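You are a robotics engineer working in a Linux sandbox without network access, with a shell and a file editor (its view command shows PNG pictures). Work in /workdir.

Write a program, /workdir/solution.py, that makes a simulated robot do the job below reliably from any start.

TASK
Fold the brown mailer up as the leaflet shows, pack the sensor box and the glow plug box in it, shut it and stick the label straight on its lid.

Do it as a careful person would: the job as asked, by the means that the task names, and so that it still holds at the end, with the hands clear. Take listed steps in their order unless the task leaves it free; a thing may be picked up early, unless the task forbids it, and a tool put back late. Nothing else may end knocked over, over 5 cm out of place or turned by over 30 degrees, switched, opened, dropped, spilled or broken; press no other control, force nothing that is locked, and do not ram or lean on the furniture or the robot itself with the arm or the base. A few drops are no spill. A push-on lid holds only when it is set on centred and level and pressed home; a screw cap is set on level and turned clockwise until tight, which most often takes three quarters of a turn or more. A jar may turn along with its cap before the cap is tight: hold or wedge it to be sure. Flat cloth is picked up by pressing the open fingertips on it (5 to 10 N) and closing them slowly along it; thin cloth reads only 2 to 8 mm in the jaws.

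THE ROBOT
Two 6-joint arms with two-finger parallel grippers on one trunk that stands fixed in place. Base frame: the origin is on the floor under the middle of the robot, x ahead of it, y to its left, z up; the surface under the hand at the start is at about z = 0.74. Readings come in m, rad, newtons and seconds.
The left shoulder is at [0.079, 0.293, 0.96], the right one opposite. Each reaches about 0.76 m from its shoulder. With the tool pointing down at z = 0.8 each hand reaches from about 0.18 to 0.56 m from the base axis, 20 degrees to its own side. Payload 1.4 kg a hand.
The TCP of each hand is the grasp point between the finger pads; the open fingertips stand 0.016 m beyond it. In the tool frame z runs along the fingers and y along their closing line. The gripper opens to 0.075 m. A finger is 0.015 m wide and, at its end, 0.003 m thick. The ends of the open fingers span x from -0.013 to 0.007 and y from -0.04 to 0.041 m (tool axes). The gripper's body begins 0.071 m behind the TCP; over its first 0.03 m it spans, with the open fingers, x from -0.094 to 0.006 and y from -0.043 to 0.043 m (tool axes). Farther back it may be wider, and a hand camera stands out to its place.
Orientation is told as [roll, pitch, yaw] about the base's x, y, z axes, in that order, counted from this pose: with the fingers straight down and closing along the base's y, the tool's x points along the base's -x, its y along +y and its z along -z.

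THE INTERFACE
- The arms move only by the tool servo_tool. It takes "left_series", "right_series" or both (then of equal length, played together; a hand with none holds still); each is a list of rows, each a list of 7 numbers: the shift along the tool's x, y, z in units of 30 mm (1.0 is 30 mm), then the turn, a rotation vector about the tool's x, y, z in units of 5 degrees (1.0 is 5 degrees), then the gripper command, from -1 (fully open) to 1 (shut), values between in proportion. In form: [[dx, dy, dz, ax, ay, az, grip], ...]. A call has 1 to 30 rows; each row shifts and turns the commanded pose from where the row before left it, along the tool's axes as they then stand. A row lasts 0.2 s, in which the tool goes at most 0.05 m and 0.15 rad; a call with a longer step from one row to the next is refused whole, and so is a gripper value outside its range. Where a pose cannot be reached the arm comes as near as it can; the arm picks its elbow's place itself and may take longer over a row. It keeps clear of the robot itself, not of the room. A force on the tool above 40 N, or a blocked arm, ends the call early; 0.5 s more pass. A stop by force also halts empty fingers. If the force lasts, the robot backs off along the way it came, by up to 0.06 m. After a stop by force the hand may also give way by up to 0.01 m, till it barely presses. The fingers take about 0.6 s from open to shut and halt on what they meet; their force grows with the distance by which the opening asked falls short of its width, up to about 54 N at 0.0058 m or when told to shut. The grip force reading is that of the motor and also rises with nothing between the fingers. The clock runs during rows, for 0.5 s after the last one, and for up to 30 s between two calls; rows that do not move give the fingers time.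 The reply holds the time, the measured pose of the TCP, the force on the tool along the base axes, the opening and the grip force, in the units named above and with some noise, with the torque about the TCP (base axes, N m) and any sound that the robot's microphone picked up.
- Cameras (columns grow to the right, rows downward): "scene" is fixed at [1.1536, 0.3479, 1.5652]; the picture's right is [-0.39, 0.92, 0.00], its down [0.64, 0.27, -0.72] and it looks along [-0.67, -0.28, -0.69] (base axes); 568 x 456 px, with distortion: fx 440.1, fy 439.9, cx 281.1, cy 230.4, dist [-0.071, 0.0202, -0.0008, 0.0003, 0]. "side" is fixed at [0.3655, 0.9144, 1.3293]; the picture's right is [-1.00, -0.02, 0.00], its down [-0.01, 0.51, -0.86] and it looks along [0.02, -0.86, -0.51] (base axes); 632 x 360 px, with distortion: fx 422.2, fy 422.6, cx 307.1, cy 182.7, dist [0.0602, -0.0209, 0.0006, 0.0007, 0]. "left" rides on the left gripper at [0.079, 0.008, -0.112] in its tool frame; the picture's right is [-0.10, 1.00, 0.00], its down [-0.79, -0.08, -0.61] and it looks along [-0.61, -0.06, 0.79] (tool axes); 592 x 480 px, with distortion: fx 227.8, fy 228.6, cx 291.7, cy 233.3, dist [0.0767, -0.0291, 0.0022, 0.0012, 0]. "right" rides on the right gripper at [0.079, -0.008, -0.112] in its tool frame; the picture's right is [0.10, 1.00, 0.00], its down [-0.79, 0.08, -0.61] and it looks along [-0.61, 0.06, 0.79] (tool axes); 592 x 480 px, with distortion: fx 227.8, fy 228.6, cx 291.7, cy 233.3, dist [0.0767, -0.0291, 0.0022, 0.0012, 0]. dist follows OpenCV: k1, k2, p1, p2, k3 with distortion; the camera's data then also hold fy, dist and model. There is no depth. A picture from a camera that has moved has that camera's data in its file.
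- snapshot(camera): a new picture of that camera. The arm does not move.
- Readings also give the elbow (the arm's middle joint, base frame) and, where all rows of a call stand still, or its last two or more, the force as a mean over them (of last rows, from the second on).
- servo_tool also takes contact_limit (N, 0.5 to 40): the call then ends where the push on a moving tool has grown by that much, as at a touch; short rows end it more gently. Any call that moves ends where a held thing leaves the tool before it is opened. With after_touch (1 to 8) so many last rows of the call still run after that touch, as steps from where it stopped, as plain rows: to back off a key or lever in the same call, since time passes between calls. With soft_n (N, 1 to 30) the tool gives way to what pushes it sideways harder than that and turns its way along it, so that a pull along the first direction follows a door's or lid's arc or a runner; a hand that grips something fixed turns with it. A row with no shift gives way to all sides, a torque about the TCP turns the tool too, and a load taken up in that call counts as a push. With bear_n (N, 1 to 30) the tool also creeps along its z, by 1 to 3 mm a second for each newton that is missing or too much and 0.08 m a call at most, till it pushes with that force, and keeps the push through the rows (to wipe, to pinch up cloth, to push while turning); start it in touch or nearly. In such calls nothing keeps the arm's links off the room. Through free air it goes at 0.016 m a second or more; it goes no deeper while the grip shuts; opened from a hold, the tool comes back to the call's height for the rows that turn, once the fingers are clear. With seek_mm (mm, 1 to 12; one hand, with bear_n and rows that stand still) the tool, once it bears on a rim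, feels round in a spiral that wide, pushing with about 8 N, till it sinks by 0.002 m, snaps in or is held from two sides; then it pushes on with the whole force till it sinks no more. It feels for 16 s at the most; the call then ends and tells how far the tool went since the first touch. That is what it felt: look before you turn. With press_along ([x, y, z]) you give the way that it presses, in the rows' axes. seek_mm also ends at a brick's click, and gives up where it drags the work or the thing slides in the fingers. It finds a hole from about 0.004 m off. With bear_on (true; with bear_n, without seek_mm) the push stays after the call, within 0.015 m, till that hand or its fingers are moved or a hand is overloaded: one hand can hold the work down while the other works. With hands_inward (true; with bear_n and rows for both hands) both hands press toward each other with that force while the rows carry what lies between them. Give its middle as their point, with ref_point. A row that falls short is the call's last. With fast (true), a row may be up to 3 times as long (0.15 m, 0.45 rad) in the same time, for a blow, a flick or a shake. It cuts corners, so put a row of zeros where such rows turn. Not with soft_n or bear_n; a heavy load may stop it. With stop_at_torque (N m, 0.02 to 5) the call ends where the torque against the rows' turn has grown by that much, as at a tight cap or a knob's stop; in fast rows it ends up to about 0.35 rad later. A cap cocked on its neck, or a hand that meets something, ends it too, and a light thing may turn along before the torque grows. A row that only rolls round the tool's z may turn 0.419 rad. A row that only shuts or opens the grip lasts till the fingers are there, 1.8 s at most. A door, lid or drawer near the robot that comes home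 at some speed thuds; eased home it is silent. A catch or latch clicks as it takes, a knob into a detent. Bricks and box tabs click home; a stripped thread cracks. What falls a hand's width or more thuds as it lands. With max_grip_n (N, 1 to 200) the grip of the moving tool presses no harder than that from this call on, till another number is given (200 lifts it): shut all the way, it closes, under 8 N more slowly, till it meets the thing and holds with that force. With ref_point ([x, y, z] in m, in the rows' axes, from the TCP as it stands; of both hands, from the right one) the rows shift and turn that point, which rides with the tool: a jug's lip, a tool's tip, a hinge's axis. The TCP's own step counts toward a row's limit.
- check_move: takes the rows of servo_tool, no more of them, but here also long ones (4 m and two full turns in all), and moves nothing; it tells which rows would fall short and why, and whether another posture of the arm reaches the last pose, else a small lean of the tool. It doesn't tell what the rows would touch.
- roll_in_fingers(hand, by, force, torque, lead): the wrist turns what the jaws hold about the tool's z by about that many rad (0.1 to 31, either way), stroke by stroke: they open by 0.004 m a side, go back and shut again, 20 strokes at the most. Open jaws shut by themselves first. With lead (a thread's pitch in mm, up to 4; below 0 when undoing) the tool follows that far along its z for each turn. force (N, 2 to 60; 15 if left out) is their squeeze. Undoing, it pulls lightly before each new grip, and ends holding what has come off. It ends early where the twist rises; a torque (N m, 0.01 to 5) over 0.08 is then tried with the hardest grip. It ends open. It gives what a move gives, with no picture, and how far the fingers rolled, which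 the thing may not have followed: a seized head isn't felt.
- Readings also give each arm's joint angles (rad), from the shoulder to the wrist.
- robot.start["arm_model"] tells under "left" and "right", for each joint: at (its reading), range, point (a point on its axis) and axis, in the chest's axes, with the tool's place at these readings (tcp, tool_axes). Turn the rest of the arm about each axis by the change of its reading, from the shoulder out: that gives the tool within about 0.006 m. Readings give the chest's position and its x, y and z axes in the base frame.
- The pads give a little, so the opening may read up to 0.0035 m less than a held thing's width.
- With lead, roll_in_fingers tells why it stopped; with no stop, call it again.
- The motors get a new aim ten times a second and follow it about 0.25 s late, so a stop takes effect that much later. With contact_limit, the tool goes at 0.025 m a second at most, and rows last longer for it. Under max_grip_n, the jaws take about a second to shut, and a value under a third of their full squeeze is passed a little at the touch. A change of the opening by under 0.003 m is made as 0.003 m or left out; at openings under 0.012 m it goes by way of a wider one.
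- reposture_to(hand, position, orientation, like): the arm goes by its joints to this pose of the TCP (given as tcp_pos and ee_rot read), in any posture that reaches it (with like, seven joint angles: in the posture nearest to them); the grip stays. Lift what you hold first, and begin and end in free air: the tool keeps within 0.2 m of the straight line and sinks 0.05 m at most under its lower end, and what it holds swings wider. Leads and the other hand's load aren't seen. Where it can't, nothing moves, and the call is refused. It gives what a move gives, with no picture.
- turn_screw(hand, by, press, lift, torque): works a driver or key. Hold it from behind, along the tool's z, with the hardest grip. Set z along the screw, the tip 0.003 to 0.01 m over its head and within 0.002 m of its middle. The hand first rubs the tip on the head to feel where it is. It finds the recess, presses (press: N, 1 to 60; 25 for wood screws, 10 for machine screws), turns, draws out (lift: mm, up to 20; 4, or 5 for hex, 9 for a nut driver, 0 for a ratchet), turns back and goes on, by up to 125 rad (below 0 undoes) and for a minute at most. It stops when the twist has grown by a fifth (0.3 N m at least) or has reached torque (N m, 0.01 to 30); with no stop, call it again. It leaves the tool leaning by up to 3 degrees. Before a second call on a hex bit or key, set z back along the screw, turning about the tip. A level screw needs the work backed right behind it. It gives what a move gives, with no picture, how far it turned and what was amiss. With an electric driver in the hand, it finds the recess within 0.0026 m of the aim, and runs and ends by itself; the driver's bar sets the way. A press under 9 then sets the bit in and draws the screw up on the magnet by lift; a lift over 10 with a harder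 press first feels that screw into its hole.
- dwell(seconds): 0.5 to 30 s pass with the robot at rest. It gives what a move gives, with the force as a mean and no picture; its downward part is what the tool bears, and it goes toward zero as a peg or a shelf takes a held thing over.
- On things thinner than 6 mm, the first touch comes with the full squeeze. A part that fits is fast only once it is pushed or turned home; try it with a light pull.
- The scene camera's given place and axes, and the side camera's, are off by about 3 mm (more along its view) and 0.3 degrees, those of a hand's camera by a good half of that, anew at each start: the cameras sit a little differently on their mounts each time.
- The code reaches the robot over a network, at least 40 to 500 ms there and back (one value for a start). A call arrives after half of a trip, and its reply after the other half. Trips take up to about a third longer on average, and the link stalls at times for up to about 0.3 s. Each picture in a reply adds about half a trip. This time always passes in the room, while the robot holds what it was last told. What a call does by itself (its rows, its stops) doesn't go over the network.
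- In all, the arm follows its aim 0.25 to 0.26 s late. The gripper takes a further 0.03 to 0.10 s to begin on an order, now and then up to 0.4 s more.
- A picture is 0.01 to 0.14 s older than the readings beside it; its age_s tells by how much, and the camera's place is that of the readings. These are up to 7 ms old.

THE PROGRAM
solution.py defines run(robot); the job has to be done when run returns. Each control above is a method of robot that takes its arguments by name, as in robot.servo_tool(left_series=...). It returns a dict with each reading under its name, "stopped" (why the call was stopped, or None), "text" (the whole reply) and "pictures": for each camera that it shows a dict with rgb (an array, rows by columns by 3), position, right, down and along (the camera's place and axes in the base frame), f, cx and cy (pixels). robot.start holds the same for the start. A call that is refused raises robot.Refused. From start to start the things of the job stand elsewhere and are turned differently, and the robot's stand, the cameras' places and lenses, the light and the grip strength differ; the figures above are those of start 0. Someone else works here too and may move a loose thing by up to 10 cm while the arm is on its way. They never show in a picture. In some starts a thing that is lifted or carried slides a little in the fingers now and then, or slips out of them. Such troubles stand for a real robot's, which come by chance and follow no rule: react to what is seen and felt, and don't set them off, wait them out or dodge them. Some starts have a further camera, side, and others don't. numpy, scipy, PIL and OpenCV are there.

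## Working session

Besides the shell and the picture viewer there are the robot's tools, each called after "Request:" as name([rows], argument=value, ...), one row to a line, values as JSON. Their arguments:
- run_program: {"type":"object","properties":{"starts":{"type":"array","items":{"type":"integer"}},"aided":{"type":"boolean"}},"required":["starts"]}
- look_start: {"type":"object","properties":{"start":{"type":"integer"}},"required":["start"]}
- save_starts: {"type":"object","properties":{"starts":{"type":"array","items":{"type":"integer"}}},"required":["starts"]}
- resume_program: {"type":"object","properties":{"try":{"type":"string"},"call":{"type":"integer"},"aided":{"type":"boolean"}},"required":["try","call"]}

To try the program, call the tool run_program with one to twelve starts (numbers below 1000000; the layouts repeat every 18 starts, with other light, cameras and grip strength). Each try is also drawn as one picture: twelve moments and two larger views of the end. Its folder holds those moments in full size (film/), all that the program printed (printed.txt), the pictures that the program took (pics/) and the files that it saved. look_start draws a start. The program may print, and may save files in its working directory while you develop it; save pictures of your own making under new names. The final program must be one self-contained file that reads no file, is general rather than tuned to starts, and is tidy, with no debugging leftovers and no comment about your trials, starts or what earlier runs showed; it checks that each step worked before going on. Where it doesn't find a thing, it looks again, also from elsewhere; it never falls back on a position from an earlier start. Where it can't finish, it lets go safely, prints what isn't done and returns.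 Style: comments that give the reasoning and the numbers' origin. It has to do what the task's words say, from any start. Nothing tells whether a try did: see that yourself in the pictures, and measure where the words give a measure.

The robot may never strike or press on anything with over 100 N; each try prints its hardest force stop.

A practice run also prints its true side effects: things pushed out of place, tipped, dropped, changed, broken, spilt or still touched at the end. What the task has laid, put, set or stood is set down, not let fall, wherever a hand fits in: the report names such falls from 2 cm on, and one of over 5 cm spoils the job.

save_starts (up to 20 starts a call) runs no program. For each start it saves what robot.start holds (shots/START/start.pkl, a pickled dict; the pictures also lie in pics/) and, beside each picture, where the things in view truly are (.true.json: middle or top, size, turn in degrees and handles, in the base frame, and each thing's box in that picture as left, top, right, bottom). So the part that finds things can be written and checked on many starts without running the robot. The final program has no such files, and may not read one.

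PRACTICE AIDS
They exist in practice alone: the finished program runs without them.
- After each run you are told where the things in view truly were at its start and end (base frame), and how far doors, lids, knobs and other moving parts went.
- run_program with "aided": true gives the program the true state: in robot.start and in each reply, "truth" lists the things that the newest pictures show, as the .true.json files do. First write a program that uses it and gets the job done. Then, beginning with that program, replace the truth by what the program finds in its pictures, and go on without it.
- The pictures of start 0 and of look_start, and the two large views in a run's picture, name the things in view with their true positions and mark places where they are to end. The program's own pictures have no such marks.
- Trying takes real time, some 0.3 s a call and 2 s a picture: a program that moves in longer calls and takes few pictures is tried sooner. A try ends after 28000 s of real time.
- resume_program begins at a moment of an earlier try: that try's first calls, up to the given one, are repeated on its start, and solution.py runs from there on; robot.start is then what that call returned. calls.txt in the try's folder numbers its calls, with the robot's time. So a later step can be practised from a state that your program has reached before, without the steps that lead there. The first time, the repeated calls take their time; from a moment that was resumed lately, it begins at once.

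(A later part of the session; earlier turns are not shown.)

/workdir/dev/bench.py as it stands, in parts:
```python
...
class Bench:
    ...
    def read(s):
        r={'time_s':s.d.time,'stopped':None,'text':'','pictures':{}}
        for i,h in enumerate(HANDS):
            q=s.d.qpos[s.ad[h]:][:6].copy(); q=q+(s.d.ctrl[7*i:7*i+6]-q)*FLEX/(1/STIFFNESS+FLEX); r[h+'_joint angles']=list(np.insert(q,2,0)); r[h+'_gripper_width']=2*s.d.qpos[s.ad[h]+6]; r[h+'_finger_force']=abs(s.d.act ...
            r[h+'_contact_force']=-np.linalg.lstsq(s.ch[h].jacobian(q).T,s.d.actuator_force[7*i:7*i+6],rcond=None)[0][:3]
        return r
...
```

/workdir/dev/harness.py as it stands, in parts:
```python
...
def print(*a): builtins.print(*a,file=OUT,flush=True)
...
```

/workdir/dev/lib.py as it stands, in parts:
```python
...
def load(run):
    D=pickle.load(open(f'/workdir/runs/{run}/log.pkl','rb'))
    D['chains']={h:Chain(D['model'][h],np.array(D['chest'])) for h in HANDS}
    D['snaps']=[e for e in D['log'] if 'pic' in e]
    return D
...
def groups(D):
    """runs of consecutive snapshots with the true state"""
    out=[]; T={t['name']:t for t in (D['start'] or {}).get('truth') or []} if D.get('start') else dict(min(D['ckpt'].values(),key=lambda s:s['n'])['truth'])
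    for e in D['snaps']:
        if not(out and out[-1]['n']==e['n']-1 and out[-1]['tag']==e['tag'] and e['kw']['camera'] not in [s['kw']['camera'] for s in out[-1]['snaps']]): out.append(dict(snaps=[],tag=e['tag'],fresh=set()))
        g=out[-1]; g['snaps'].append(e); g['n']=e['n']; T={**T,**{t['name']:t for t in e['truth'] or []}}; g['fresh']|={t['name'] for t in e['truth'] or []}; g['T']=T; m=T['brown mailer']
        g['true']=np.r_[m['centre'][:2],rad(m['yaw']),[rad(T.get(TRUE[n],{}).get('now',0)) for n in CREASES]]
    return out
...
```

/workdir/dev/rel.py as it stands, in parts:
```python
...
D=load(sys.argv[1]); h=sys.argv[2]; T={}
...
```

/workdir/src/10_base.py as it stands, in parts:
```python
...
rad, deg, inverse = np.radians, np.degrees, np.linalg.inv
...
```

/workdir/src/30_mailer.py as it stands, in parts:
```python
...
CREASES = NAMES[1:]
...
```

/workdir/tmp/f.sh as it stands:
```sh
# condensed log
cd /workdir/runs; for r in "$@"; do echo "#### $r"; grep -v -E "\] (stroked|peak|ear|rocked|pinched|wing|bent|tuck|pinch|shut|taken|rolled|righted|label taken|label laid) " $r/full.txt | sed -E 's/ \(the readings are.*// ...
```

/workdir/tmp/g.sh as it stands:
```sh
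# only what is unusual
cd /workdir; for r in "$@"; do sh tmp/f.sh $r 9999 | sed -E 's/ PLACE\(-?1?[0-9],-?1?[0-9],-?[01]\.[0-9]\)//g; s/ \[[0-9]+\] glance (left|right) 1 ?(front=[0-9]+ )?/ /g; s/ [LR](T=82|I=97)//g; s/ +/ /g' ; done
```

```bash
cd /workdir && sh tmp/g.sh 070_start119 2>/dev/null | cut -c1-900
```

```text
#### 070_start119
 table 0.185 0.620 [32] label (319,-333,-101) err (-2,-1,0) [32] glow (451,336,94) err (-0,0,0) [32] sens (401,473,-34) err (1,2,-0) [32] cal (445,49,165) easel [753.2 70.5 4.7]
 == moving glow plug box out of way [36] glow (452,335,94) err (1,-1,-0) [55] look 0.94 (445,49,165) [55] glow (317,521,90) err (-0,0,-0)
 == lifting front flap's edge to [400. 40.] -30 [66] look 0.92 (418,61,204) to [400. 40.] -30 [80] look 0.98 (371,75,245) to [400. 40.] -30 [91] look 0.97 (359,59,284) to [400. 40.] -30 [105] look 0.93 (400,50,326) [119] look 0.91 (402,51,326) front=15 
 == lifting tuck flap's edge [134] look 0.94 (403,44,328) tuck=13 
 == raising back wall [187] look 0.93 (399,40,329) back=79 tuck=16 LBE=-9 RBE=-7 
 == raising front wall [221] look 0.92 (398,41,329) front=89 LFE=-9 RFE=-9 
 == lifting right inner flap's edge [235] look 0.94 (392,45,328) RI=14 
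 == lifting left inner flap's edge to [487.5 60. ] -70 [254] look 0.86 (486,59,290) [269] look 0.86 (489,50,289) LI=14 RW=-3 
 == folding left front ear [297] look 0.85 (490,49,289) LFE=80 
 == folding left back ear [322] look 0.84 (490,49,289) LFE=80 LBE=82 
 == rolling left wall [363] !! (left hand): held thing left tool; commanded pose is now measured one [394] look 0.87 (488,48,290) LBE=85 LO=90 LT=78 !LT=78(72) !LI=97(107) [398] look 0.87 !LI=98(107)
 == rolling left wall [448] look 0.87 (487,48,291) back=81 LFE=85 LBE=85 LT=89 !LT=89(73) !LI=97(106) [452] look 0.83 back=87 lid=-7 LFE=90 LBE=90 
 == folding right front ear [488] look 0.88 (488,48,290) RFE=85 RBE=-10 
 == folding right back ear to [425. 160.] -100 room 1.11 [511] look 0.80 (424,160,260) lid=-6 [528] glance right 5 (479,165,251) lid=12 tuck=9 LW=3 RBE=-4 RW=3 folding right back ear: mailer keeps moving [535] look 0.74 lid=-1 tuck=15 LW=-2 RW=-0 
 == folding right back ear [551] glance right 5 (530,173,241) folding right back ear: mailer keeps moving [558] look 0.77 RFE=93 !RFE=93(86)
 == folding right back ear to [425. 160.] -100 room 1.12 [577] look 0.89 (424,161,260) lid=-4 RFE=85 RBE=-8 [594] glance right 5 (487,174,255) lid=8 LW=2 RW=3 folding right back ear: mailer keeps moving [601] look 0.74 lid=-1 RW=-0 
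 == folding right back ear to [425. 160.] -100 room 1.12 [622] look 0.83 (425,161,260) lid=-4 LW=-2 folding right back ear: mailer is not where it was [646] PEER left [449.1 104.9 740. ] True [651] PEER left [449.4 104.6 740. ] True [655] look 0.61 0.59 0.64 (448,105,-95) lid=-10 tuck=19 LW=-7 RFE=73 !lid=-10(2) !RFE=73(85)
 == folding right back ear to [425. 160.] -100 room 1.12 [663] glance left 5 RBE=-12 !lid=-10(2) !LW=-9(0) !RFE=73(85) [681] look 0.76 (423,158,-101) !lid=-10(1) !LW=-8(0) !RFE=74(85) [687] glance left 5 RFE=84 !lid=-10(1) !LW=-6(0) [701] glance right 5 (418,161,-103) [726] look 0.71 (414,161,-106) front=88 back=83 lid=-6 LBE=90 LW=-3 LO=90 RBE=88
 == rolling right wall !lid=-5(1) [757] !! (right hand): held thing left tool; commanded pose is now measured one [763] !! (right hand): held thing left tool; commanded pose is now measured one [767] !! (right hand): held thing left tool; commanded pose is now measured one [778] !! (right hand): held thing left tool; commanded pose is now measured one [790] look 0.78 (412,161,-105) front=88 back=83 lid=-3 tuck=18 LBE=90 LO=90 RO=89 RT=90 RI=96 !RT=90(49) [794] look 0.79 !RT=91(48)
 == rolling right wall [815] !! (right hand): held thing left tool; commanded pose is now measured one [820] !! (right hand): held thing left tool; commanded pose is now measured one [829] !! (right hand): held thing left tool; commanded pose is now measured one [838] !! (right hand): held thing left tool; commanded pose is now measured one [849] look 0.78 (410,161,-105) front=88 back=83 lid=-3 LFE=90 LBE=90 LO=90 RFE=86 RT=91 !RT=91(50) !RI=95(106) [853] look 0.76 back=88 lid=-10 tuck=20 LW=-3 RFE=90 
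 == packing glow plug box [861] glance left 5 (406,161,-107) [867] glow (319,514,90) err (2,-7,-0) [883] glance left 5 !lid=-9(1) [897] PEER left [406.7 161.3 740. ] True [902] PEER left [406.8 161.2 740. ] True [906] look 0.60 0.63 0.63 lid=-6 !lid=-6(1) [906] glow in (-15,-1,-0) err (3,-5,0)
 == making room for second box to [387.5 100. ] -80 room 1.04 [912] glance left 5 back=85 !lid=-6(1) [930] look 0.73 (386,102,-80) !lid=-9(1) [936] glance left 5 !lid=-8(1) [948] PEER left [384.7 95.9 740. ] True [953] PEER left [384.9 96.4 740. ] True [957] look 0.65 0.68 0.65 (385,97,-88) lid=-11 !lid=-11(-1) [957] glow in (-16,-17,2) err (4,-3,0)
 == making room for second box [963] glance left 5 !lid=-11(-1) [974] PEER left [383.6 92.4 740. ] True [979] PEER left [383.7 92.7 740. ] True [983] look 0.64 0.63 0.62 (384,94,-88) !lid=-11(-1) [983] glow in (-19,-22,0) err (4,-2,-0)
 == packing sensor box [987] sens (404,467,146) err (4,-4,0) [1004] glance left 5 (382,88,-89) !lid=-10(-1) [1016] PEER left [380.4 87.5 740. ] True [1021] PEER left [380.6 89. 740. ] True [1025] look 0.65 0.64 0.63 RW=-3 !lid=-10(-1) [1025] sens in (-3,27,-0) err (4,-5,-0)
 == bending tuck [1031] glance left 5 (381,93,-89) !lid=-9(-1) [1045] glance right 5 lid=-8 tuck=15 [1062] PEER right [381. 90.6 740. ] True [1067] PEER right [380.2 90.9 740. ] True [1071] look 0.58 0.65 0.57 (380,90,-89) back=82 lid=-12 LFE=90 LBE=90 LW=-4 LO=90 RFE=90 RBE=90 RW=-3 RO=90 
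 == bending tuck [1077] glance right 5 [1094] PEER right [381.9 90.3 740. ] True [1099] PEER right [380.6 91. 740. ] True [1103] look 0.58 0.65 0.57 (381,91,-89) back=81 lid=-14 tuck=18 LFE=90 LBE=90 LW=-5 LO=90 RFE=90 RBE=90 RW=-3 RO=90 
 == bending tuck [1109] glance right 5 [1126] PEER right [382.7 89.8 740. ] True [1131] PEER right [381.2 90.8 740. ] True [1135] look 0.58 0.64 0.55 (381,90,-89) back=81 lid=-15 tuck=18 LFE=90 LBE=90 LW=-5 LO=90 RFE=90 RBE=90 RW=-4 RO=90 
 == bending tuck [1141] glance right 5 !LW=-6(1) [1158] PEER right [383.2 89. 740. ] True [1163] PEER right [382.5 89.5 740. ] True [1167] look 0.58 0.65 0.56 (383,89,-89) back=81 lid=-16 tuck=19 LFE=90 LBE=90 LW=-5 LO=90 RFE=90 RBE=90 RW=-4 RO=90 
 == bending tuck [1173] glance right 5 !LW=-5(1) [1190] PEER right [384.3 88.9 740. ] True [1195] PEER right [383.7 89.1 740. ] True [1199] look 0.58 0.65 0.55 (384,89,-89) back=80 lid=-15 tuck=18 LFE=90 LBE=90 LW=-5 LO=90 RFE=90 RBE=90 RW=-4 RO=90 FAILED bending tuck did not succeed ['bending tuck'] finished 1204 1618.0 == ckpt end call 1204
#### 9999
```

```bash
cd /workdir && grep -n "rolling the left wall" runs/070_start119/full.txt | head; awk '/rolling the left wall/{f=1} f{print} /packing the glow/{exit}' runs/070_start119/full.txt | cut -c1-200 | head -90; sed -n 350,450p runs/070_start119/calls.txt | cut -c1-140 | grep -i -E "click|heard|stop" | head -20
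```

```text
45:  == rolling the left wall
71:  == rolling the left wall
  == rolling the left wall
[333 t=553] righted  l off[0.1 -0.5 4.7] F[0.6 2.4 -3.2] w1.9/2.6 | (490,50,-71) LFE=84
[360 t=585] rolled  l off[2.8 0.9 -2.9] F[1.6 -0.1 -4.7] w22.9/2.6 | back=84
[362 t=588] pinched 45.9  w8.6/2.6 | 
   [363] !! stopped in row 1 (left hand): the held thing left the tool; the commanded pose is now the measured one
[364 t=590] rocked 45.3  w8.5/2.6 | 
[365 t=592] rocked 44.8  l off[-1.7 2.2 5.4] F[ 0.  0. -16.] w8.5/2.6 | 
[366 t=594] rocked 45.2  l off[-0.4 -2.8 9.3] F[ 0.  0. -16.] w8.5/2.6 | 
[368 t=597] pinched 4.3  w9.1/2.6 | 
[369 t=599] rocked 5.1  l off[-2.3 -10.5 -13.1] F[ 0.  0. -16.] w9.4/2.6 | 
[370 t=600] rocked 4.9  l off[-3. -12.8 -25.1] F[ 0.  0. -16.] w9.3/2.6 | 
[371 t=602] rocked 6.0  l off[-0.8 -15.2 -15.1] F[ 0.  0. -16.] w9.6/2.7 | 
[373 t=606] pinched 26.1  w8.8/2.6 | 
[374 t=608] rocked 53.6  l off[-2.3 -2.2 2.4] F[ 0.  0. -16.] w8.5/2.6 | 
[375 t=610] rocked 53.8  l off[-2.3 -0.  1.6] F[ 0.  0. -16.] w8.6/2.6 | 
[376 t=611] rocked 53.6  l off[-1.5 -4.8 5.9] F[ 0.  0. -16.] w8.5/2.6 | 
[378 t=614] pinched 7.5  w9.1/2.6 | 
[379 t=616] rocked 9.4  l off[-2.4 -5.5 -7.8] F[ 0.  0. -16.] w9.6/2.6 | 
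[380 t=617] rocked 7.8  l off[-3.  -7.7 -20.4] F[ 0.  0. -16.] w9.3/2.6 | 
[381 t=619] rocked 8.2  l off[-2.1 -14.9 -18.2] F[ 0.  0. -16.] w9.4/2.6 | 
[383 t=622] pinched 0.9  w9.8/2.6 | 
[384 t=624] rocked 1.4  l off[-2.1 -11.9 -14.5] F[ 0.  0. -16.] w9.8/2.6 | 
[385 t=625] rocked 1.2  l off[-3. -13.3 -25.2] F[ 0.  0. -16.] w9.8/2.6 | 
[386 t=627] rocked 1.3  l off[-2. -15.9 -17.9] F[ 0.  0. -16.] w9.8/2.6 | 
[394 t=632] look 0.87 (488,48,290) LBE=85 LO=90 LT=78 LI=97  !LT=78(72) !LI=97(107)
[398 t=632] look 0.87   !LI=98(107)
  == rolling the left wall
[415 t=655] rolled  l off[0.4 -0.9 0.6] F[-0.  0.  0.2] w24.6/2.6 | (488,50,-70) LFE=90 LBE=90 LT=72 LI=107
[417 t=658] pinched 28.7  w8.8/2.6 | 
[418 t=660] rocked 29.1  l off[-0.6 -4.  1.9] F[ 0.  0. -16.] w8.8/2.6 | 
[419 t=661] rocked 28.9  l off[-1.4 -2.2 -0.2] F[ 0.  0. -16.] w9.0/2.6 | 
[420 t=663] rocked 28.8  l off[0.1 -6.8 3.2] F[ 0.  0. -16.] w9.0/2.6 | 
[422 t=666] pinched 28.0  w9.1/2.6 | 
[423 t=668] rocked 46.4  l off[-1.5 -4.8 1.2] F[ 0.  0. -16.] w8.6/2.6 | 
[424 t=670] rocked 46.9  l off[-1.2 -2.2 0.8] F[ 0.  0. -16.] w8.6/2.6 | 
[425 t=671] rocked 46.1  l off[-0.5 -6.5 5.1] F[ 0.  0. -16.] w8.6/2.6 | 
[427 t=675] pinched 27.0  w8.8/2.6 | 
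[428 t=677] rocked 7.8  l off[-0.8 -11.8 -12.5] F[ 0.  0. -16.] w9.4/2.6 | 
[429 t=679] rocked 7.1  l off[-2. -13.5 -24.4] F[ 0.  0. -16.] w9.3/2.6 | 
[430 t=680] rocked 8.4  l off[-0.7 -16. -15.1] F[ 0.  0. -16.] w9.6/2.7 | 
[432 t=683] pinched 33.4  w8.6/2.6 | 
[433 t=685] rocked 32.8  l off[-1.6 -2.5 2. ] F[ 0.  0. -16.] w8.8/2.6 | 
[434 t=687] rocked 33.0  l off[-1.7 -0.9 -0.2] F[ 0.  0. -16.] w8.8/2.6 | 
[435 t=688] rocked 32.5  l off[-1.2 -5.4 3.8] F[ 0.  0. -16.] w8.8/2.6 | 
[437 t=691] pinched 2.1  w9.4/2.6 | 
[438 t=693] rocked 3.3  l off[-1.2 -10.1 -14.1] F[ 0.  0. -16.] w9.8/2.6 | 
[439 t=694] rocked 1.9  l off[-2.9 -11.2 -25. ] F[ 0.  0. -16.] w9.4/2.6 | 
[440 t=696] rocked 4.2  l off[-1.6 -14.8 -17.3] F[ 0.  0. -16.] w9.9/2.6 | 
[448 t=701] look 0.87 (487,48,291) back=81 LFE=85 LBE=85 LT=89 LI=97  !LT=89(73) !LI=97(106)
[452 t=701] look 0.83 back=87 lid=-7 LFE=90 LBE=90 LT=82 
  == folding the right front ear
[482 t=739] ear  r off[1.1 1.4 0.8] F[-0.6 -1.1 -0.2] w8.5/0.0 | (488,49,-70) back=82 lid=-2 LT=72 LI=108
[488 t=750] look 0.88 (488,48,290) LT=82 LI=97 RFE=85 RBE=-10 
  == folding the right back ear
  to [425. 160.] -100 room 1.11
[511 t=780] look 0.80 (424,160,260) lid=-6 
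[528 t=799] glance right 5 (479,165,251) lid=12 tuck=9 LW=3 RBE=-4 RW=3 
folding the right back ear: the mailer keeps moving
[535 t=806] look 0.74 lid=-1 tuck=15 LW=-2 RW=-0 
  == folding the right back ear
[551 t=822] glance right 5 (530,173,241)  
folding the right back ear: the mailer keeps moving
[558 t=828] look 0.77 RFE=93  !RFE=93(86)
  == folding the right back ear
  to [425. 160.] -100 room 1.12
[577 t=854] look 0.89 (424,161,260) lid=-4 RFE=85 RBE=-8 
[594 t=874] glance right 5 (487,174,255) lid=8 LW=2 RW=3 
folding the right back ear: the mailer keeps moving
[601 t=880] look 0.74 lid=-1 RW=-0 
  == folding the right back ear
  to [425. 160.] -100 room 1.12
[622 t=908] look 0.83 (425,161,260) lid=-4 LW=-2 
folding the right back ear: the mailer is not where it was
[646 t=941] PEER left [449.1 104.9 740. ] True
[651 t=944] PEER left [449.4 104.6 740. ] True
[655 t=944] look 0.61 0.59 0.64 (448,105,-95) lid=-10 tuck=19 LW=-7 RFE=73  !lid=-10(2) !RFE=73(85)
  == folding the right back ear
  to [425. 160.] -100 room 1.12
[663 t=955] glance left 5 RBE=-12  !lid=-10(2) !LW=-9(0) !RFE=73(85)
[681 t=973] look 0.76 (423,158,-101)   !lid=-10(1) !LW=-8(0) !RFE=74(85)
[687 t=979] glance left 5 RFE=84  !lid=-10(1) !LW=-6(0)
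[701 t=994] glance right 5 (418,161,-103)  
[720 t=1016] ear  r off[7.2 5.3 -5.4] F[-2.6 -2.9 1. ] w1.9/0.0 | (415,166,-103) front=93 back=76 lid=1 tuck=15 LBE=76 LW=0 LO=13 LT=17 LI=65 RBE=-8
[726 t=1027] look 0.71 (414,161,-106) front=88 back=83 lid=-6 LBE=90 LW=-3 LO=90 LT=82 LI=97 RBE=88  PLACE(3,-6,-0.6)
  == rolling the right wall
[728 t=1032] glance right 1   PLACE(3,-6,-0.6) !lid=-5(1)
[753 t=1060] rolled  r off[-3.5 -0.5 -15. ] F[-2.1 0.5 -8.4] w1.9/25.0 | (411,167,-105) front=93 back=79 lid=1 LBE=76 LW=0 LO=13 LT=17 LI=65
[755 t=1062] pinched 22.3  w1.9/9.0 | 
[756 t=1064] rocked 20.6  r off[-1.5 -1.1 -4.7] F[ 0.  0. -16.] w1.9/8.6 | 
   [757] !! stopped in row 2 (right hand): the held thing left the tool; the commanded pose is now the measured one
```

```bash
cd /workdir && cat dev/lib.py | cut -c1-220; cat tmp/c16.py | cut -c1-220; cat dev/harness.py | cut -c1-240
```

```text
import glob, pickle, sys, json, os
sys.path.insert(0,'/workdir/tmp')
for _f in sorted(glob.glob('/workdir/'+os.environ.get('SRC','src')+'/*.py')): exec(compile(open(_f).read(),_f,'exec'))
np.set_printoptions(precision=2,suppress=True,linewidth=200)
def draw(view,state,sc=1):
    im=cv2.resize(view.rgb[:,:,::-1],None,fx=sc,fy=sc,interpolation=cv2.INTER_CUBIC); poses=panel_poses(state)
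    frames = np.array([poses[name] for name in NAMES])[RIM_OWNER]
    P = np.einsum("nij,nj->ni", frames[:, :3, :3], RIM_PLACE) + frames[:, :3, 3]
    hid=panel_hits(np.array(list(poses.values())),view.eye,P).min(0)<-0.003
    for uv in view.project(P[~hid]): cv2.circle(im,tuple((((uv+0.5)*sc-0.5)*8).astype(int)),4,(255,0,0),-1,cv2.LINE_AA,3)
    return im
def grid(ims,cols,out='/workdir/tmp/a.png'):
    H=max(i.shape[0] for i in ims);W=max(i.shape[1] for i in ims)
    ims=[cv2.copyMakeBorder(np.ascontiguousarray(i),0,H-i.shape[0],0,W-i.shape[1],0) for i in ims]
    while len(ims)%cols: ims.append(np.zeros_like(ims[0]))
    cv2.imwrite(out,np.vstack([np.hstack(ims[i:i+cols]) for i in range(0,len(ims),cols)]))
def load(run):
    D=pickle.load(open(f'/workdir/runs/{run}/log.pkl','rb'))
    D['chains']={h:Chain(D['model'][h],np.array(D['chest'])) for h in HANDS}
    D['snaps']=[e for e in D['log'] if 'pic' in e]
    return D
def getview(D,e):
    p=dict(e['pic']); p['rgb']=cv2.imdecode(np.frombuffer(p['rgb'],np.uint8),1)
    v=View(e['kw']['camera'],p,e['q'].get(e['kw']['camera'])); tr=Tracker(D['chains']); tr.x=e['x'].copy(); tr.cov=e['cov'].copy(); tr.place(v); v.widths=e['w']
    return v,tr
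TRUE={n:'brown mailer '+{'front':'front wall','back':'back wall','tuck':'tuck flap'}.get(n,n).replace('outer','outer wall').replace('inner','inner wall').replace('top','wall top').replace('wing','lid wing') for n in CREA
def short(n): return ''.join(w[0] for w in n.split()).upper() if ' ' in n else n
def groups(D):
    """runs of consecutive snapshots with the true state"""
    out=[]; T={t['name']:t for t in (D['start'] or {}).get('truth') or []} if D.get('start') else dict(min(D['ckpt'].values(),key=lambda s:s['n'])['truth'])
    for e in D['snaps']:
        if not(out and out[-1]['n']==e['n']-1 and out[-1]['tag']==e['tag'] and e['kw']['camera'] not in [s['kw']['camera'] for s in out[-1]['snaps']]): out.append(dict(snaps=[],tag=e['tag'],fresh=set()))
        g=out[-1]; g['snaps'].append(e); g['n']=e['n']; T={**T,**{t['name']:t for t in e['truth'] or []}}; g['fresh']|={t['name'] for t in e['truth'] or []}; g['T']=T; m=T['brown mailer']
        g['true']=np.r_[m['centre'][:2],rad(m['yaw']),[rad(T.get(TRUE[n],{}).get('now',0)) for n in CREASES]]
    return out
class Tape:
    """a robot that only hands out logged pictures"""
    Refused=RuntimeError
    def __init__(s,D):
        s.start=dict(D['start'] or min(D['ckpt'].values(),key=lambda s:s['n'])['reading']); s.start.update(arm_model=D['model']); s.start['chest position']=D['chest']; s.start.setdefault('pictures',{'scene':0,'side':0})
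    def snapshot(s,camera):
        p=dict(next(e for e in s.group['snaps'] if e['kw']['camera']==camera)['pic']); p['rgb']=cv2.imdecode(np.frombuffer(p['rgb'],np.uint8),1); return {'pictures':{camera:p}}
def wind(g,group):
    g.robot.group=group; e=group['snaps'][0]; g.reading={}
    for h in HANDS:
        g.reading[h+'_joint angles']=np.insert(e['q'][h],2,0); g.reading[h+'_gripper_width']=e['w'][h]; a=g.arms[h]; a.q=e['q'][h].copy(); a.push=np.r_[e['push'][h],0,0,0][:6] if 'push' in e else np.zeros(6)
    return [e['kw']['camera'] for e in group['snaps']]
def true_things(g,T):
    t=T.get('label feeder')
    if t: g.things['feeder']=block(frame_at([*t['centre'][:2],rad(t['yaw'])])@pose(mm(0,-43,75)),mm(-62,-42,-75),mm(62,105,12))
def overlay(v,state,sc=0.62,mode=0):
    im=draw(v,state) if mode==0 else cv2.applyColorMap(((v.card+1)*127).astype('u1'),cv2.COLORMAP_VIRIDIS)
    m=np.isfinite(v.pick(v.screen,np.stack(np.meshgrid(np.arange(v.width),np.arange(v.height)),-1)/4)); im[m]=im[m]*0.8+[0,0,50]
    return cv2.resize(im[::-1,::-1] if v.camera in HANDS else im,None,fx=sc,fy=sc,interpolation=cv2.INTER_AREA)
class Shot:
    Refused=RuntimeError
    def __init__(s,st):
        s.start=pickle.load(open(f'/workdir/shots/{st}/start.pkl','rb')); s.T={}
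        for f in glob.glob(f'/workdir/shots/{st}/pics/*.true.json'):
            d=json.load(open(f)); s.T.update({t['name']:t for t in (d if isinstance(d,list) else d.get('things') or d.get('truth'))})
def gaze(v,c,half,W,H=None,im=None):
    H=H or W; f=unit(c-v.eye); r=unit(np.cross(f,Z)); d=np.cross(f,r); g=np.stack(np.meshgrid(np.linspace(-1,1,W),np.linspace(-1,1,H)*H/W),-1)*half/np.linalg.norm(c-v.eye)
    uv=v.project(v.eye+f+g[...,:1]*r+g[...,1:]*d).astype('f4'); return cv2.remap(v.rgb[:,:,::-1].copy() if im is None else im,uv[...,0],uv[...,1],cv2.INTER_CUBIC)
import sys; sys.path.insert(0,'/workdir/dev')
from lib import *
# run:hand:from:to
np.set_printoptions(precision=0)
for run,h,a,b in [a.split(':') for a in sys.argv[1:]]:
    D=load(run); print('==',run)
    for e in D['log']:
        if int(a)<=e['n']<=int(b):
            if 'pic' in e: print(e['n'],e['kw']['camera'],end='; '); continue
            tr=Tracker(D['chains']); tr.x=e['x']; r=e['r']; M=inverse(tr.frame)
            q=np.array(r[h+'_joint angles'])[JOINTS]; arm=Arm(D['chains'][h],e['qd'][h]); arm.push=e['push'][h]
            tip=(M@D['chains'][h].tip(q-arm.bend(),tr[h]))[:3,3]*1e3; goal=(M@D['chains'][h].tip(arm.q,tr[h]))[:3,3]*1e3
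            f=lambda v:' '.join('%.0f'%x for x in v)
            print(e['n'],''.join(k[0] for k in e['kw'] if 'series' in k),'tip',f(tip),'| off',f(tip-goal),'| F',f(M[:3,:3]@arm.push[:3]),'| w%.1f'%(r[h+'_gripper_width']*1e3))

# ================= DEV HARNESS =================
import pickle, base64, traceback, zlib
np.set_printoptions(precision=1,suppress=True,linewidth=200)
class Spy:
    def __init__(s,robot):
        s.r=robot; s.start=robot.start; s.n=0; s.log=[]; s.truth={}; s.seen={}; s.last=robot.start; s.rig=None; s.tag=''
        s.note(robot.start)
    def note(s,r):
        for t in r.get('truth') or []: s.truth[t['name']]=t; s.seen[t['name']]=s.n
    def __getattr__(s,name):
        f=getattr(s.r,name)
        if name=='Refused': return f
        def call(**kw):
            s.n+=1
            r=f(**kw)
            e=dict(n=s.n,name=name,kw=kw,tag=s.tag,r={k:v for k,v in r.items() if k not in('pictures','text','truth')})
            if name=='snapshot':
                c=kw['camera']; p=dict(r['pictures'][c]); p['rgb']=cv2.imencode('.png',np.asarray(p['rgb']))[1].tobytes(); e['pic']=p; e['truth']=r.get('truth'); s.note(r)
                e['q']={h:np.array(s.last[h+'_joint angles'])[JOINTS] for h in HANDS}; e['w']={h:s.last[h+'_gripper_width'] for h in HANDS}
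            elif 'time_s' in r:
                s.last=r
                x=[f'{k}: {v}' for k,v in r.items() if k not in s.start and 'allow' not in k and 'mean force' not in k and 'stops so far' not in k and not k.startswith('stopped in') and k not in('truth','pictures','text')]
                if r['stopped'] or x: print(f'   [{s.n}] !!',r['stopped'] or '',*x)
                if STRICT and (r['stopped'] and 'force' in r['stopped'] or any('out of reach' in k for k in r)): s.log.append(e); raise RuntimeError('short')
            if s.rig is not None:
                e['x']=s.rig.tracker.x.copy(); e['qd']={h:s.rig.arms[h].q.copy() for h in HANDS}; e['lead']={h:s.rig.arms[h].lead.copy() for h in HANDS}; e['push']={h:s.rig.arms[h].push.copy() for h in HANDS}
                if name=='snapshot': e['cov']=s.rig.tracker.cov.astype('f8').copy()
            s.log.append(e)
            return r
        return call
SPY=None; CKPT={}; STRICT=False
import builtins
OUT=open('full.txt','w')
def print(*a): builtins.print(*a,file=OUT,flush=True)
def shout(*a): print(*a); builtins.print(*a)
def say(*a): print(f'[{SPY.n} t={SPY.last["time_s"]:.0f}]',*a)
def dump_state(g):
    d={k:v for k,v in g.__dict__.items() if k not in('robot','chains','arms','tracker','reading','fixed_cameras','film','show','taken_at') and not callable(v)}
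    return dict(n=SPY.n,x=g.tracker.x.copy(),cov=g.tracker.cov.copy(),locked=set(g.tracker.locked),arms={h:{k:(v.copy() if hasattr(v,'copy') else v) for k,v in a.__dict__.items() if k!='chain'} for h,a in g.arms.items()},
                model=SPY.model,chest=SPY.chest,cams=g.fixed_cameras,extra=pickle.loads(pickle.dumps(d)),reading={k:v for k,v in SPY.last.items() if k not in('pictures','truth')},truth=dict(SPY.truth))
def ckpt(g,name,quiet=False):
    CKPT[name]=dump_state(g)
    if not quiet: print(f'== ckpt {name} call {SPY.n} t={SPY.last["time_s"]:.0f}')
TRUE={n:'brown mailer '+{'front':'front wall','back':'back wall','tuck':'tuck flap'}.get(n,n).replace('outer','outer wall').replace('inner','inner wall').replace('top','wall top').replace('wing','lid wing') for n in CREASES}
def short(n): return ''.join(w[0] for w in n.split()).upper() if ' ' in n else n
def true_state():
    m=SPY.truth['brown mailer']; return np.r_[m['centre'][:2],rad(m['yaw']),[rad(SPY.truth.get(TRUE[n],{}).get('now',0)) for n in CREASES]]
LAST=np.zeros(3+len(CREASES))
def text(x,diff=False):
    keep=np.abs(x-LAST)>0.05 if diff else np.abs(x)>0.035
    t=(f'({x[0]*1000:.0f},{x[1]*1000:.0f},{deg(x[2]):.0f}) ' if not diff or np.abs((x-LAST)[:3]*[1,1,0.1]).max()>0.003 else '')
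    if diff:
        LAST[3:][keep[3:]]=x[3:][keep[3:]]
        if t: LAST[:3]=x[:3]
    return t+' '.join(f'{short(n)}={deg(a):.0f}' for n,a,k in zip(CREASES,x[3:],keep[3:]) if k)
def true_text():
    m=SPY.truth.get('brown mailer')
    return text(true_state(),True)+(f" TILT {m['tilt']} z {m['centre'][2]}" if m['tilt'] else '') if m else ''
def peek(g,*cams,tag=''):
    old=SPY.tag; SPY.tag=tag or old
    for c in cams or ('scene',): SPY.snapshot(camera=c)
    SPY.tag=old; say(tag,'|',true_text())
def where(g,h,tag=''):
    M=inverse(g.tracker.frame); a=apply(M,g.tip(h)[:3,3])*1000; b=apply(M,g.goal(h)[:3,3])*1000
    say(tag,h,'at',a,'off',a-b,'F',M[:3,:3]@g.force(h),'w %.1f'%(g.width(h)*1000))
def run(robot):
    global SPY
    SPY=Spy(robot)
    st=min(pickle.loads(zlib.decompress(base64.b64decode(RESUME))),key=lambda s:abs(s['reading']['time_s']-robot.start['time_s'])+100*np.abs(np.subtract(s['reading']['left_tcp_pos'],robot.start['left_tcp_pos'])).sum()) if RESUME else None
    if st:
        SPY.start=dict(st['reading']); SPY.start.update(arm_model=st['model'],pictures={c:None for c in st['cams']}); SPY.start['chest position']=st['chest']; SPY.n=st['n']; SPY.last=SPY.start; SPY.truth=st['truth']
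    SPY.model=SPY.start['arm_model']; SPY.chest=SPY.start['chest position']
    g=make(SPY); SPY.rig=g
    if st:
        g.tracker.x=st['x']; g.tracker.cov=st['cov']; g.tracker.locked=st['locked']; g.__dict__.update(st['extra'])
        for h in HANDS: g.arms[h].__dict__.update(st['arms'][h])
    try: experiment(g)
    except Exception: shout(traceback.format_exc(limit=-3))
    ckpt(g,'end')
    pickle.dump(dict(log=SPY.log,ckpt=CKPT,model=SPY.model,chest=SPY.chest,start=None if st else robot.start),open('log.pkl','wb'))
class Aided(Job):
    """the real job, with the truth (if any) printed beside what it found"""
    film=()
    def wrong(s):
        if 'brown mailer' not in SPY.truth: return ''
        tr=s.tracker; x=true_state(); d=tr['mailer']-x; d[2]=wrap(d[2]); m=SPY.truth['brown mailer']
        t=' PLACE(%.0f,%.0f,%.1f)'%(d[0]*1e3,d[1]*1e3,deg(d[2])) if np.linalg.norm(d[:2])>0.007 or abs(d[2])>rad(1.8) else ''
        return t+''.join(f' !{short(c)}={tr.angle(c):.0f}({deg(a):.0f})' for c,a,b in zip(CREASES,x[3:],d[3:]) if abs(b)>rad(6) and c not in tr.locked and SPY.n-SPY.seen.get(TRUE[c],0)<5)+(f" TILT {m['tilt']}" if m['tilt'] else '')
    def look(s):
        old=SPY.tag; SPY.tag='look'; v=super().look(); SPY.tag=old; say('look',*s.fits,text(s.tracker['mailer'],True),s.wrong()); s.fits=[]; return v
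    def glance(s,h):
        old=SPY.tag; SPY.tag='glance'; n=SPY.n; super().glance(h); SPY.tag=old
        if SPY.n>n+1 or 'PLACE' in s.wrong(): say('glance',h,SPY.n-n,text(s.tracker['mailer'],True),s.wrong())
    def peer(s,h,target,*a):
        ok=super().peer(h,target,*a); say('PEER',h,target*1000,ok); return ok
    def find_box(s,n,views=None):
        SPY.tag='box'; super().find_box(n,views); t=SPY.truth.get(n); F=s.tracker.frame@shifted(frame_at(s.packed[n]),-TABLE*Z) if n in s.packed else inverse(s.things[n][0]); p=s.packed.get(n,place_of(F))
        say(n[:4],'in'*(n in s.packed),'(%.0f,%.0f,%.0f)'%(*p[:2]*1e3,deg(p[2])),'err (%.0f,%.0f,%.0f)'%(*(F[:2,3]-t['centre'][:2])*1e3,wrap(deg(place_of(F)[2])-t['yaw'],180)) if t else '')
    def find_label(s,views=None):
        SPY.tag='label'; super().find_label(views); t=SPY.truth.get('label'); p=place_of(inverse(s.things['feeder'][0]))
        say('label (%.0f,%.0f,%.0f)'%(*p[:2]*1e3,deg(p[2])),'err (%.0f,%.0f,%.0f)'%(*(p[:2]-t['centre'][:2])*1e3,wrap(deg(p[2])-t['yaw'],360)) if t else '')
    fits=[]
    show=None
    def trace(s,label,az=None,el=None):
        if label.startswith('label on'): return shout(label)
        if label.startswith(('==','to ','table')): return print(' ',label)
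        if label.startswith(('look ','cal ')): s.fits=s.fits+[label.split(' ',1)[1].replace(' floor','')]; return
        if s.show is not None and not label.startswith(s.show): return
        M=s.tracker.frame[:3,:3].T; t=''
        for h in HANDS:
            if 0.01<np.abs(s.arms[h].push[:3]).max() and abs(s.arms[h].push[2]+HOLD_N)>0.01: t+=f" {h[0]} off{-M@s.behind(h)*1000} F{M@s.arms[h].push[:3]} "
        t+=' w%.1f/%.1f'%(s.width('left')*1000,s.width('right')*1000)
        if az is not None:
            old=SPY.tag; SPY.tag=label
            for c in s.film: SPY.snapshot(camera=c)
            SPY.tag=old; t+=' | '+true_text()
        say(label,t.replace('[ ','[').replace('  ',' '))
    def attempt(s,step,later): ckpt(s,str(SPY.n),True); super().attempt(step,later)
def make(robot):
    P=robot.start['pictures']
    if not RESUME and any(abs(P['scene']['position'][0]-x)<1e-4 for x in NOSIDE): P.pop('side',None); shout('NO SIDE')
    return (Aided if AIDED else Job)(robot)
AIDED=True
```

```bash
cd /workdir && cat > tmp/c40.py <<'EOF'
import sys; sys.path.insert(0,'/workdir/dev')
from lib import *
import re
for run in sorted(glob.glob('/workdir/runs/0[67]*_start*')):
    run=os.path.basename(run)
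    if int(run[:3])<int(sys.argv[1]): continue
    try: D=load(run); txt=open(f'/workdir/runs/{run}/full.txt').read()
    except Exception as e: continue
    L={e['n']:e for e in D['log']}; G=groups(D)
    for m in re.finditer(r'== rolling the (\w+) wall(.*?)(?===|\Z)',txt,re.S):
        side,body=m.groups(); ev=re.findall(r'\[(\d+) t=\d+\] (rolled|pinched|rocked) ?([\d.]+)?',body)
        if not ev: continue
        a,b=int(ev[0][0]),int(ev[-1][0]); s=''
        E={int(n):(k,f) for n,k,f in ev}
        for n in range(a-6,b+4):
            if n in E and E[n][0]=='pinched': s+=' P%.0f'%float(E[n][1])
            elif n in E and E[n][0]=='rocked': s+='.'
            s+='C'*str(L[n]['r'].get('heard')).count('click') if n in L else ''
        g=next((g for g in G if g['n']>b),None)
        if g is None: continue
        t=dict(zip(CREASES,deg(g['true'][3:])))
        print(run[:3],run[9:],side[0],a,s,'| O%.0f T%.0f I%.0f f%.0f b%.0f'%(t[side+' outer'],t[side+' top'],t[side+' inner'],t['front'],t['back']),'righted'*('righted' in body))
EOF
OMP_NUM_THREADS=1 python3 tmp/c40.py 65; sed -n 1,75p src/30_mailer.py
```

```text
065 104 l 396  P52...CC | O90 T80 I99 f90 b88 righted
065 104 r 547  P50...CC | O90 T85 I94 f90 b88 
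065 42 l 359  P53...CC | O90 T82 I97 f90 b88 righted
065 42 r 519  P47...CC | O90 T87 I93 f89 b89 
066 100 l 414  P39...CC | O90 T84 I95 f90 b88 righted
066 100 r 555  P50...CC | O90 T87 I93 f89 b88 
066 112 l 398  P10.CC | O90 T80 I99 f89 b88 righted
066 112 r 537  P40..CC | O90 T84 I96 f90 b88 
066 116 l 345  P50...CC | O90 T82 I97 f89 b88 righted
066 116 r 475  P44..CC | O90 T83 I96 f89 b88 
066 117 l 407  P49...CC | O90 T80 I99 f90 b88 righted
066 117 r 539  P51... P8...CC P4 | O90 T80 I99 f89 b88 
069 101 l 451  P44..CC | O90 T82 I97 f90 b88 righted
069 101 r 587  P42..CC | O90 T82 I97 f89 b89 
069 102 l 375  P38.CC | O90 T79 I100 f90 b88 righted
069 102 r 505  P48... P2.CC | O90 T84 I96 f89 b88 
069 103 l 626  P46.CC | O90 T82 I97 f88 b88 righted
069 103 r 758  P44...CC P28 | O90 T82 I97 f89 b88 
069 105 l 391  P49..CC | O90 T84 I96 f90 b88 righted
069 105 r 518  P45..CC | O90 T85 I94 f89 b88 
069 106 l 365  P47..CC | O90 T84 I96 f90 b88 righted
069 106 r 495  P46..CC | O90 T85 I94 f90 b88 
069 107 l 386  P56.CC | O90 T81 I98 f89 b88 righted
069 107 r 518  P53..CC | O90 T86 I93 f89 b89 
069 110 l 354  P15... P28... P59...CC P34 | O90 T79 I101 f89 b88 righted
069 110 r 504  P59..CC | O90 T84 I95 f89 b88 
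069 116 l 372  P45..CC | O90 T83 I96 f89 b88 righted
069 116 r 509  P45...CC | O90 T84 I96 f90 b88 
070 103 l 360  P54..CC | O90 T82 I98 f90 b88 righted
070 103 r 497  P45...CC | O90 T84 I95 f90 b89 
070 106 l 339  P45..CC | O90 T83 I96 f90 b88 righted
070 106 r 466  P47..CC | O90 T85 I94 f90 b88 
070 107 l 350  P45.CC | O90 T82 I97 f88 b88 righted
070 107 r 484  P51..CC | O90 T86 I94 f89 b89 
070 108 l 386  P48..CC | O90 T86 I94 f89 b88 righted
070 108 r 526  P43... P24.CC | O90 T82 I97 f89 b89 
070 109 l 345  P42..CC | O90 T84 I96 f89 b88 righted
070 109 r 468  P48..CC | O90 T82 I97 f89 b88 
070 111 l 359  P46..CC | O90 T82 I97 f90 b88 righted
070 111 r 515  P43...CC | O90 T86 I94 f90 b89 
070 113 l 340  P48.CC | O90 T82 I97 f89 b88 righted
070 113 r 477  P42..CC | O90 T84 I95 f89 b89 
070 115 l 385  P40...CC | O90 T82 I97 f90 b88 righted
070 115 r 543  P52...CC | O90 T89 I90 f90 b88 
070 116 l 377  P56... P2.CC. | O90 T79 I100 f88 b88 righted
070 116 r 514  P44...CC P27 | O90 T83 I96 f89 b88 
070 119 l 360  P46... P4... P26... P8... P1... | O90 T72 I107 f88 b82 righted
070 119 l 415  P29... P28... P27... P33... P2... | O90 T73 I106 f88 b82 
070 119 r 753  P22... P6... P52... P19... P4... | O89 T49 I101 f93 b79 
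070 119 r 812  P20... P4... P9... P22... P6... | O89 T50 I106 f91 b79 
070 122 l 454  P54..CC | O90 T84 I96 f89 b88 righted
070 122 r 608  P43..CC | O90 T85 I94 f89 b88 


# ------------------------------------------------------------------ the mailer's shape
# Measured on rectified pictures of the flat blank, in mm. The mailer's frame has its origin under
# the middle of the floor panel, x along the front wall to the right and y toward the lid.

CARD = 0.0028                      # thickness
SIDE_X, TOP_X, INNER_X, END_X = 93.4, 160.2, 167.1, 231.5   # creases and end of a side wall
EAR_X, EAR_END, WING_X = 90.0, 139.5, 82.0
WALL_Y, LID_Y, TUCK_Y, TUCK_END, FRONT_END = 54.0, 121.0, 225.2, 286.0, 120.3


def _panels():
    """name: (parent, point on the crease, crease axis, outline)."""
    def whole(half):
        return half + [(-x, y) for x, y in half[::-1]]

    corner = [(57 + 20 * np.cos(a), 265.8 + 20 * np.sin(a)) for a in rad([0, 22, 45, 68, 90])]
    ear = [(EAR_X, 58), (EAR_END, 59), (EAR_END, 102), (116, 117), (EAR_X, 118)]
    panels = {
        "floor": (None, (0, 0), X, whole([(SIDE_X, -WALL_Y), (SIDE_X, WALL_Y)])),
        "front": ("floor", (0, -WALL_Y), -X,
                  whole([(0.1, -109.5), (8, -112.5), (11, -FRONT_END), (EAR_X, -FRONT_END), (EAR_X, -WALL_Y)])),
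        "back": ("floor", (0, WALL_Y), X, whole([(EAR_X, WALL_Y), (EAR_X, LID_Y)])),
        "lid": ("back", (0, LID_Y), X, whole([(WING_X, LID_Y), (WING_X, TUCK_Y)])),
        "tuck": ("lid", (0, TUCK_Y), X, whole([(77, TUCK_Y)] + corner)),
    }
    sided = {
        "front ear": ("front", EAR_X, [(x, -y) for x, y in ear]),
        "back ear": ("back", EAR_X, ear),
        "wing": ("lid", WING_X, [(WING_X, 123.5), (95, 125.5), (105, 131), (120, 143.6), (EAR_END, 167.5),
                                 (EAR_END, 198), (WING_X, 219.3)]),
        "outer": ("floor", SIDE_X, [(SIDE_X, -55.2), (TOP_X, -55.2), (TOP_X, 55.2), (SIDE_X, 55.2)]),
        "top": ("outer", TOP_X, [(TOP_X, -51.5), (INNER_X, -51.3), (INNER_X, 51.3), (TOP_X, 51.5)]),
        "inner": ("top", INNER_X, [(INNER_X, -51.3), (END_X, -48), (END_X, 48), (INNER_X, 51.3)]),
    }
    for side, s in (("left", -1), ("right", 1)):
        for name, (parent, x, outline) in sided.items():
            parent = parent if parent in panels else f"{side} {parent}"
            panels[f"{side} {name}"] = (parent, (s * x, 0), -s * Y, [(s * a, b) for a, b in outline])
    return {name: (parent, mm(*point, CARD * 500), axis, np.array(outline) / 1000)
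            for name, (parent, point, axis, outline) in panels.items()}


PANELS = _panels()
NAMES = list(PANELS)
CREASES = NAMES[1:]
SIDE = {"left": -1, "right": 1}    # sign of x in the mailer's frame


def _rim(step=0.006):
    """Points along every panel's outline: panel number, place and outward normal, all unfolded."""
    owner, place, normal = [], [], []
    for k, name in enumerate(NAMES):
        outline = PANELS[name][3]
        way = np.sign(cv2.contourArea(outline.astype(np.float32), oriented=True))
        for a, b in zip(outline, np.roll(outline, -1, 0)):
            n = int(round(np.linalg.norm(b - a) / step))
            for t in (np.arange(n) + 0.5) / max(n, 1):
                owner.append(k)
                place.append([*(a + t * (b - a)), CARD / 2])
                normal.append(way * unit([b[1] - a[1], a[0] - b[0], 0]))
    return np.array(owner), np.array(place), np.array(normal)


def _blank():
    """A map of the flat blank in mm, about its origin at (300, 300): the panels' numbers, or -1."""
    owners = np.full((600, 600), -1, np.int16)
    for k, name in enumerate(NAMES):
        cv2.fillPoly(owners, [np.round((PANELS[name][3] * 1000 + 300) * 8).astype(np.int32)], k, shift=3)
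    return owners


def panel_at(P):
    return BLANK[tuple(np.round(P[:, 1::-1] * 1000 + 300).astype(int).T)]
```

```bash
cd /workdir && OMP_NUM_THREADS=1 python3 tmp/c16.py 070_start119:left:512:528 070_start119:right:521:524 070_start116:left:455:474 | cut -c1-150; cat tmp/c19.py | cut -c1-250; cat tmp/c20.py | cut -c1-250
```

```text
== 070_start119
512 l tip -90 -36 92 | off -0 -1 -1 | F 0 0 0 | w33.4
513 left; 514 l tip -90 -21 80 | off 0 2 4 | F 0 0 0 | w33.4
515 l tip -90 -20 80 | off 0 4 4 | F -0 1 -2 | w33.4
516 l tip -89 -20 80 | off 0 4 4 | F -0 1 -4 | w33.4
517 l tip -89 31 74 | off 1 33 32 | F 0 0 0 | w33.6
518 l tip -88 30 73 | off 1 33 31 | F -0 1 -4 | w33.6
519 l tip -89 30 73 | off 1 33 31 | F -0 1 -4 | w33.6
520 l tip -90 36 73 | off -0 38 31 | F -0 1 -4 | w0.0
521 l tip -86 31 67 | off 4 34 25 | F 0 0 -25 | w0.0
522 r tip -84 32 67 | off 6 34 25 | F 0 0 -25 | w0.0
523 r tip -84 32 67 | off 6 34 25 | F 0 0 -25 | w0.0
524 right; 525 scene; 526 side; 527 left; 528 right; == 070_start119
521 l tip 506 -29 211 | off 1 2 1 | F 0 0 0 | w0.0
522 r tip 156 92 48 | off -3 5 1 | F 0 0 0 | w0.0
523 r tip 161 81 40 | off 2 -6 -8 | F 0 0 0 | w0.0
524 right; == 070_start116
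455 scene; 456 side; 457 left; 458 right; 459 l tip -91 -37 91 | off -1 -2 -2 | F 0 0 0 | w32.6
460 left; 461 l tip -91 -24 75 | off -1 -1 -1 | F 0 0 0 | w32.6
462 l tip -91 -3 42 | off -1 -0 -0 | F 0 0 0 | w32.6
463 l tip -90 -2 42 | off -0 1 -0 | F 0 0 0 | w8.6
464 l tip -88 -4 36 | off 2 -1 -6 | F 0 0 -25 | w8.6
465 r tip -88 -4 36 | off 2 -1 -6 | F 0 0 -25 | w8.6
466 right; 467 r tip -88 -3 36 | off 2 -1 -6 | F 0 0 -25 | w8.6
468 r tip -88 -3 36 | off 2 -1 -6 | F 0 0 -25 | w8.6
469 r tip -88 -3 36 | off 2 -1 -6 | F 0 0 -25 | w8.6
470 r tip -88 -3 36 | off 2 -1 -6 | F 0 0 -25 | w8.6
471 r tip -88 -3 36 | off 2 -1 -6 | F 0 0 -25 | w8.6
472 r tip -88 -3 36 | off 2 -1 -6 | F 0 0 -25 | w8.6
473 r tip -88 -3 36 | off 2 -1 -6 | F 0 0 -25 | w8.6
474 r tip -88 -3 36 | off 2 -1 -6 | F 0 0 -25 | w8.6
import sys; sys.path.insert(0,'/workdir/dev')
from lib import *
# replay looks: run call...
D=load(sys.argv[1]); g=Job(Tape(D)); tr=g.tracker; ims=[]
Tracker.note=lambda s,*a: abs(a[1]-a[2])>7 and print('  sweep %s %.0f -> %.0f lead %.1f doubt %.1f'%a)
for n in map(int,sys.argv[2:]):
    G=next(G for G in groups(D) if G['n']>=n); ck=max((s for s in D['ckpt'].values() if s['n']<=n),key=lambda s:s['n']); g.__dict__.update(ck['extra']); tr.locked=set(ck['locked'])
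    e=G['snaps'][0]; tr.x,tr.cov=e['x'].copy(),e['cov'].copy(); x0=tr['mailer'].copy(); V=[g.view(c) for c in wind(g,G)]
    ims+=[overlay(v,x0,0.7) for v in V]+[overlay(v,x0,0.7,1) for v in V]
    print(n,'%.2f'%tr.follow(V,tr['mailer'][:3]+NEARBY),{short(c):round(tr.angle(c)) for c in CREASES if c not in tr.locked})
grid(ims,len(V))
import sys; sys.path.insert(0,'/workdir/dev')
from lib import *
# run x,y,z half W cams call... : zoom on a point of the mailer's frame
D=load(sys.argv[1]); p=mm(*map(float,sys.argv[2].split(','))); half=float(sys.argv[3])/1e3; W=int(sys.argv[4]); cams=sys.argv[5].split(','); ims=[]
for c in cams:
  for n in map(int,sys.argv[6:]):
    e=min((e for e in D['snaps'] if e['kw']['camera']==c),key=lambda e:abs(e['n']-n+0.9)); v,tr=getview(D,e)
    im=gaze(v,apply(tr.frame,p),half,W); cv2.putText(im,str(e['n']),(3,14),0,0.5,(0,0,255)); ims.append(im)
grid(ims,len(sys.argv[6:]))
```

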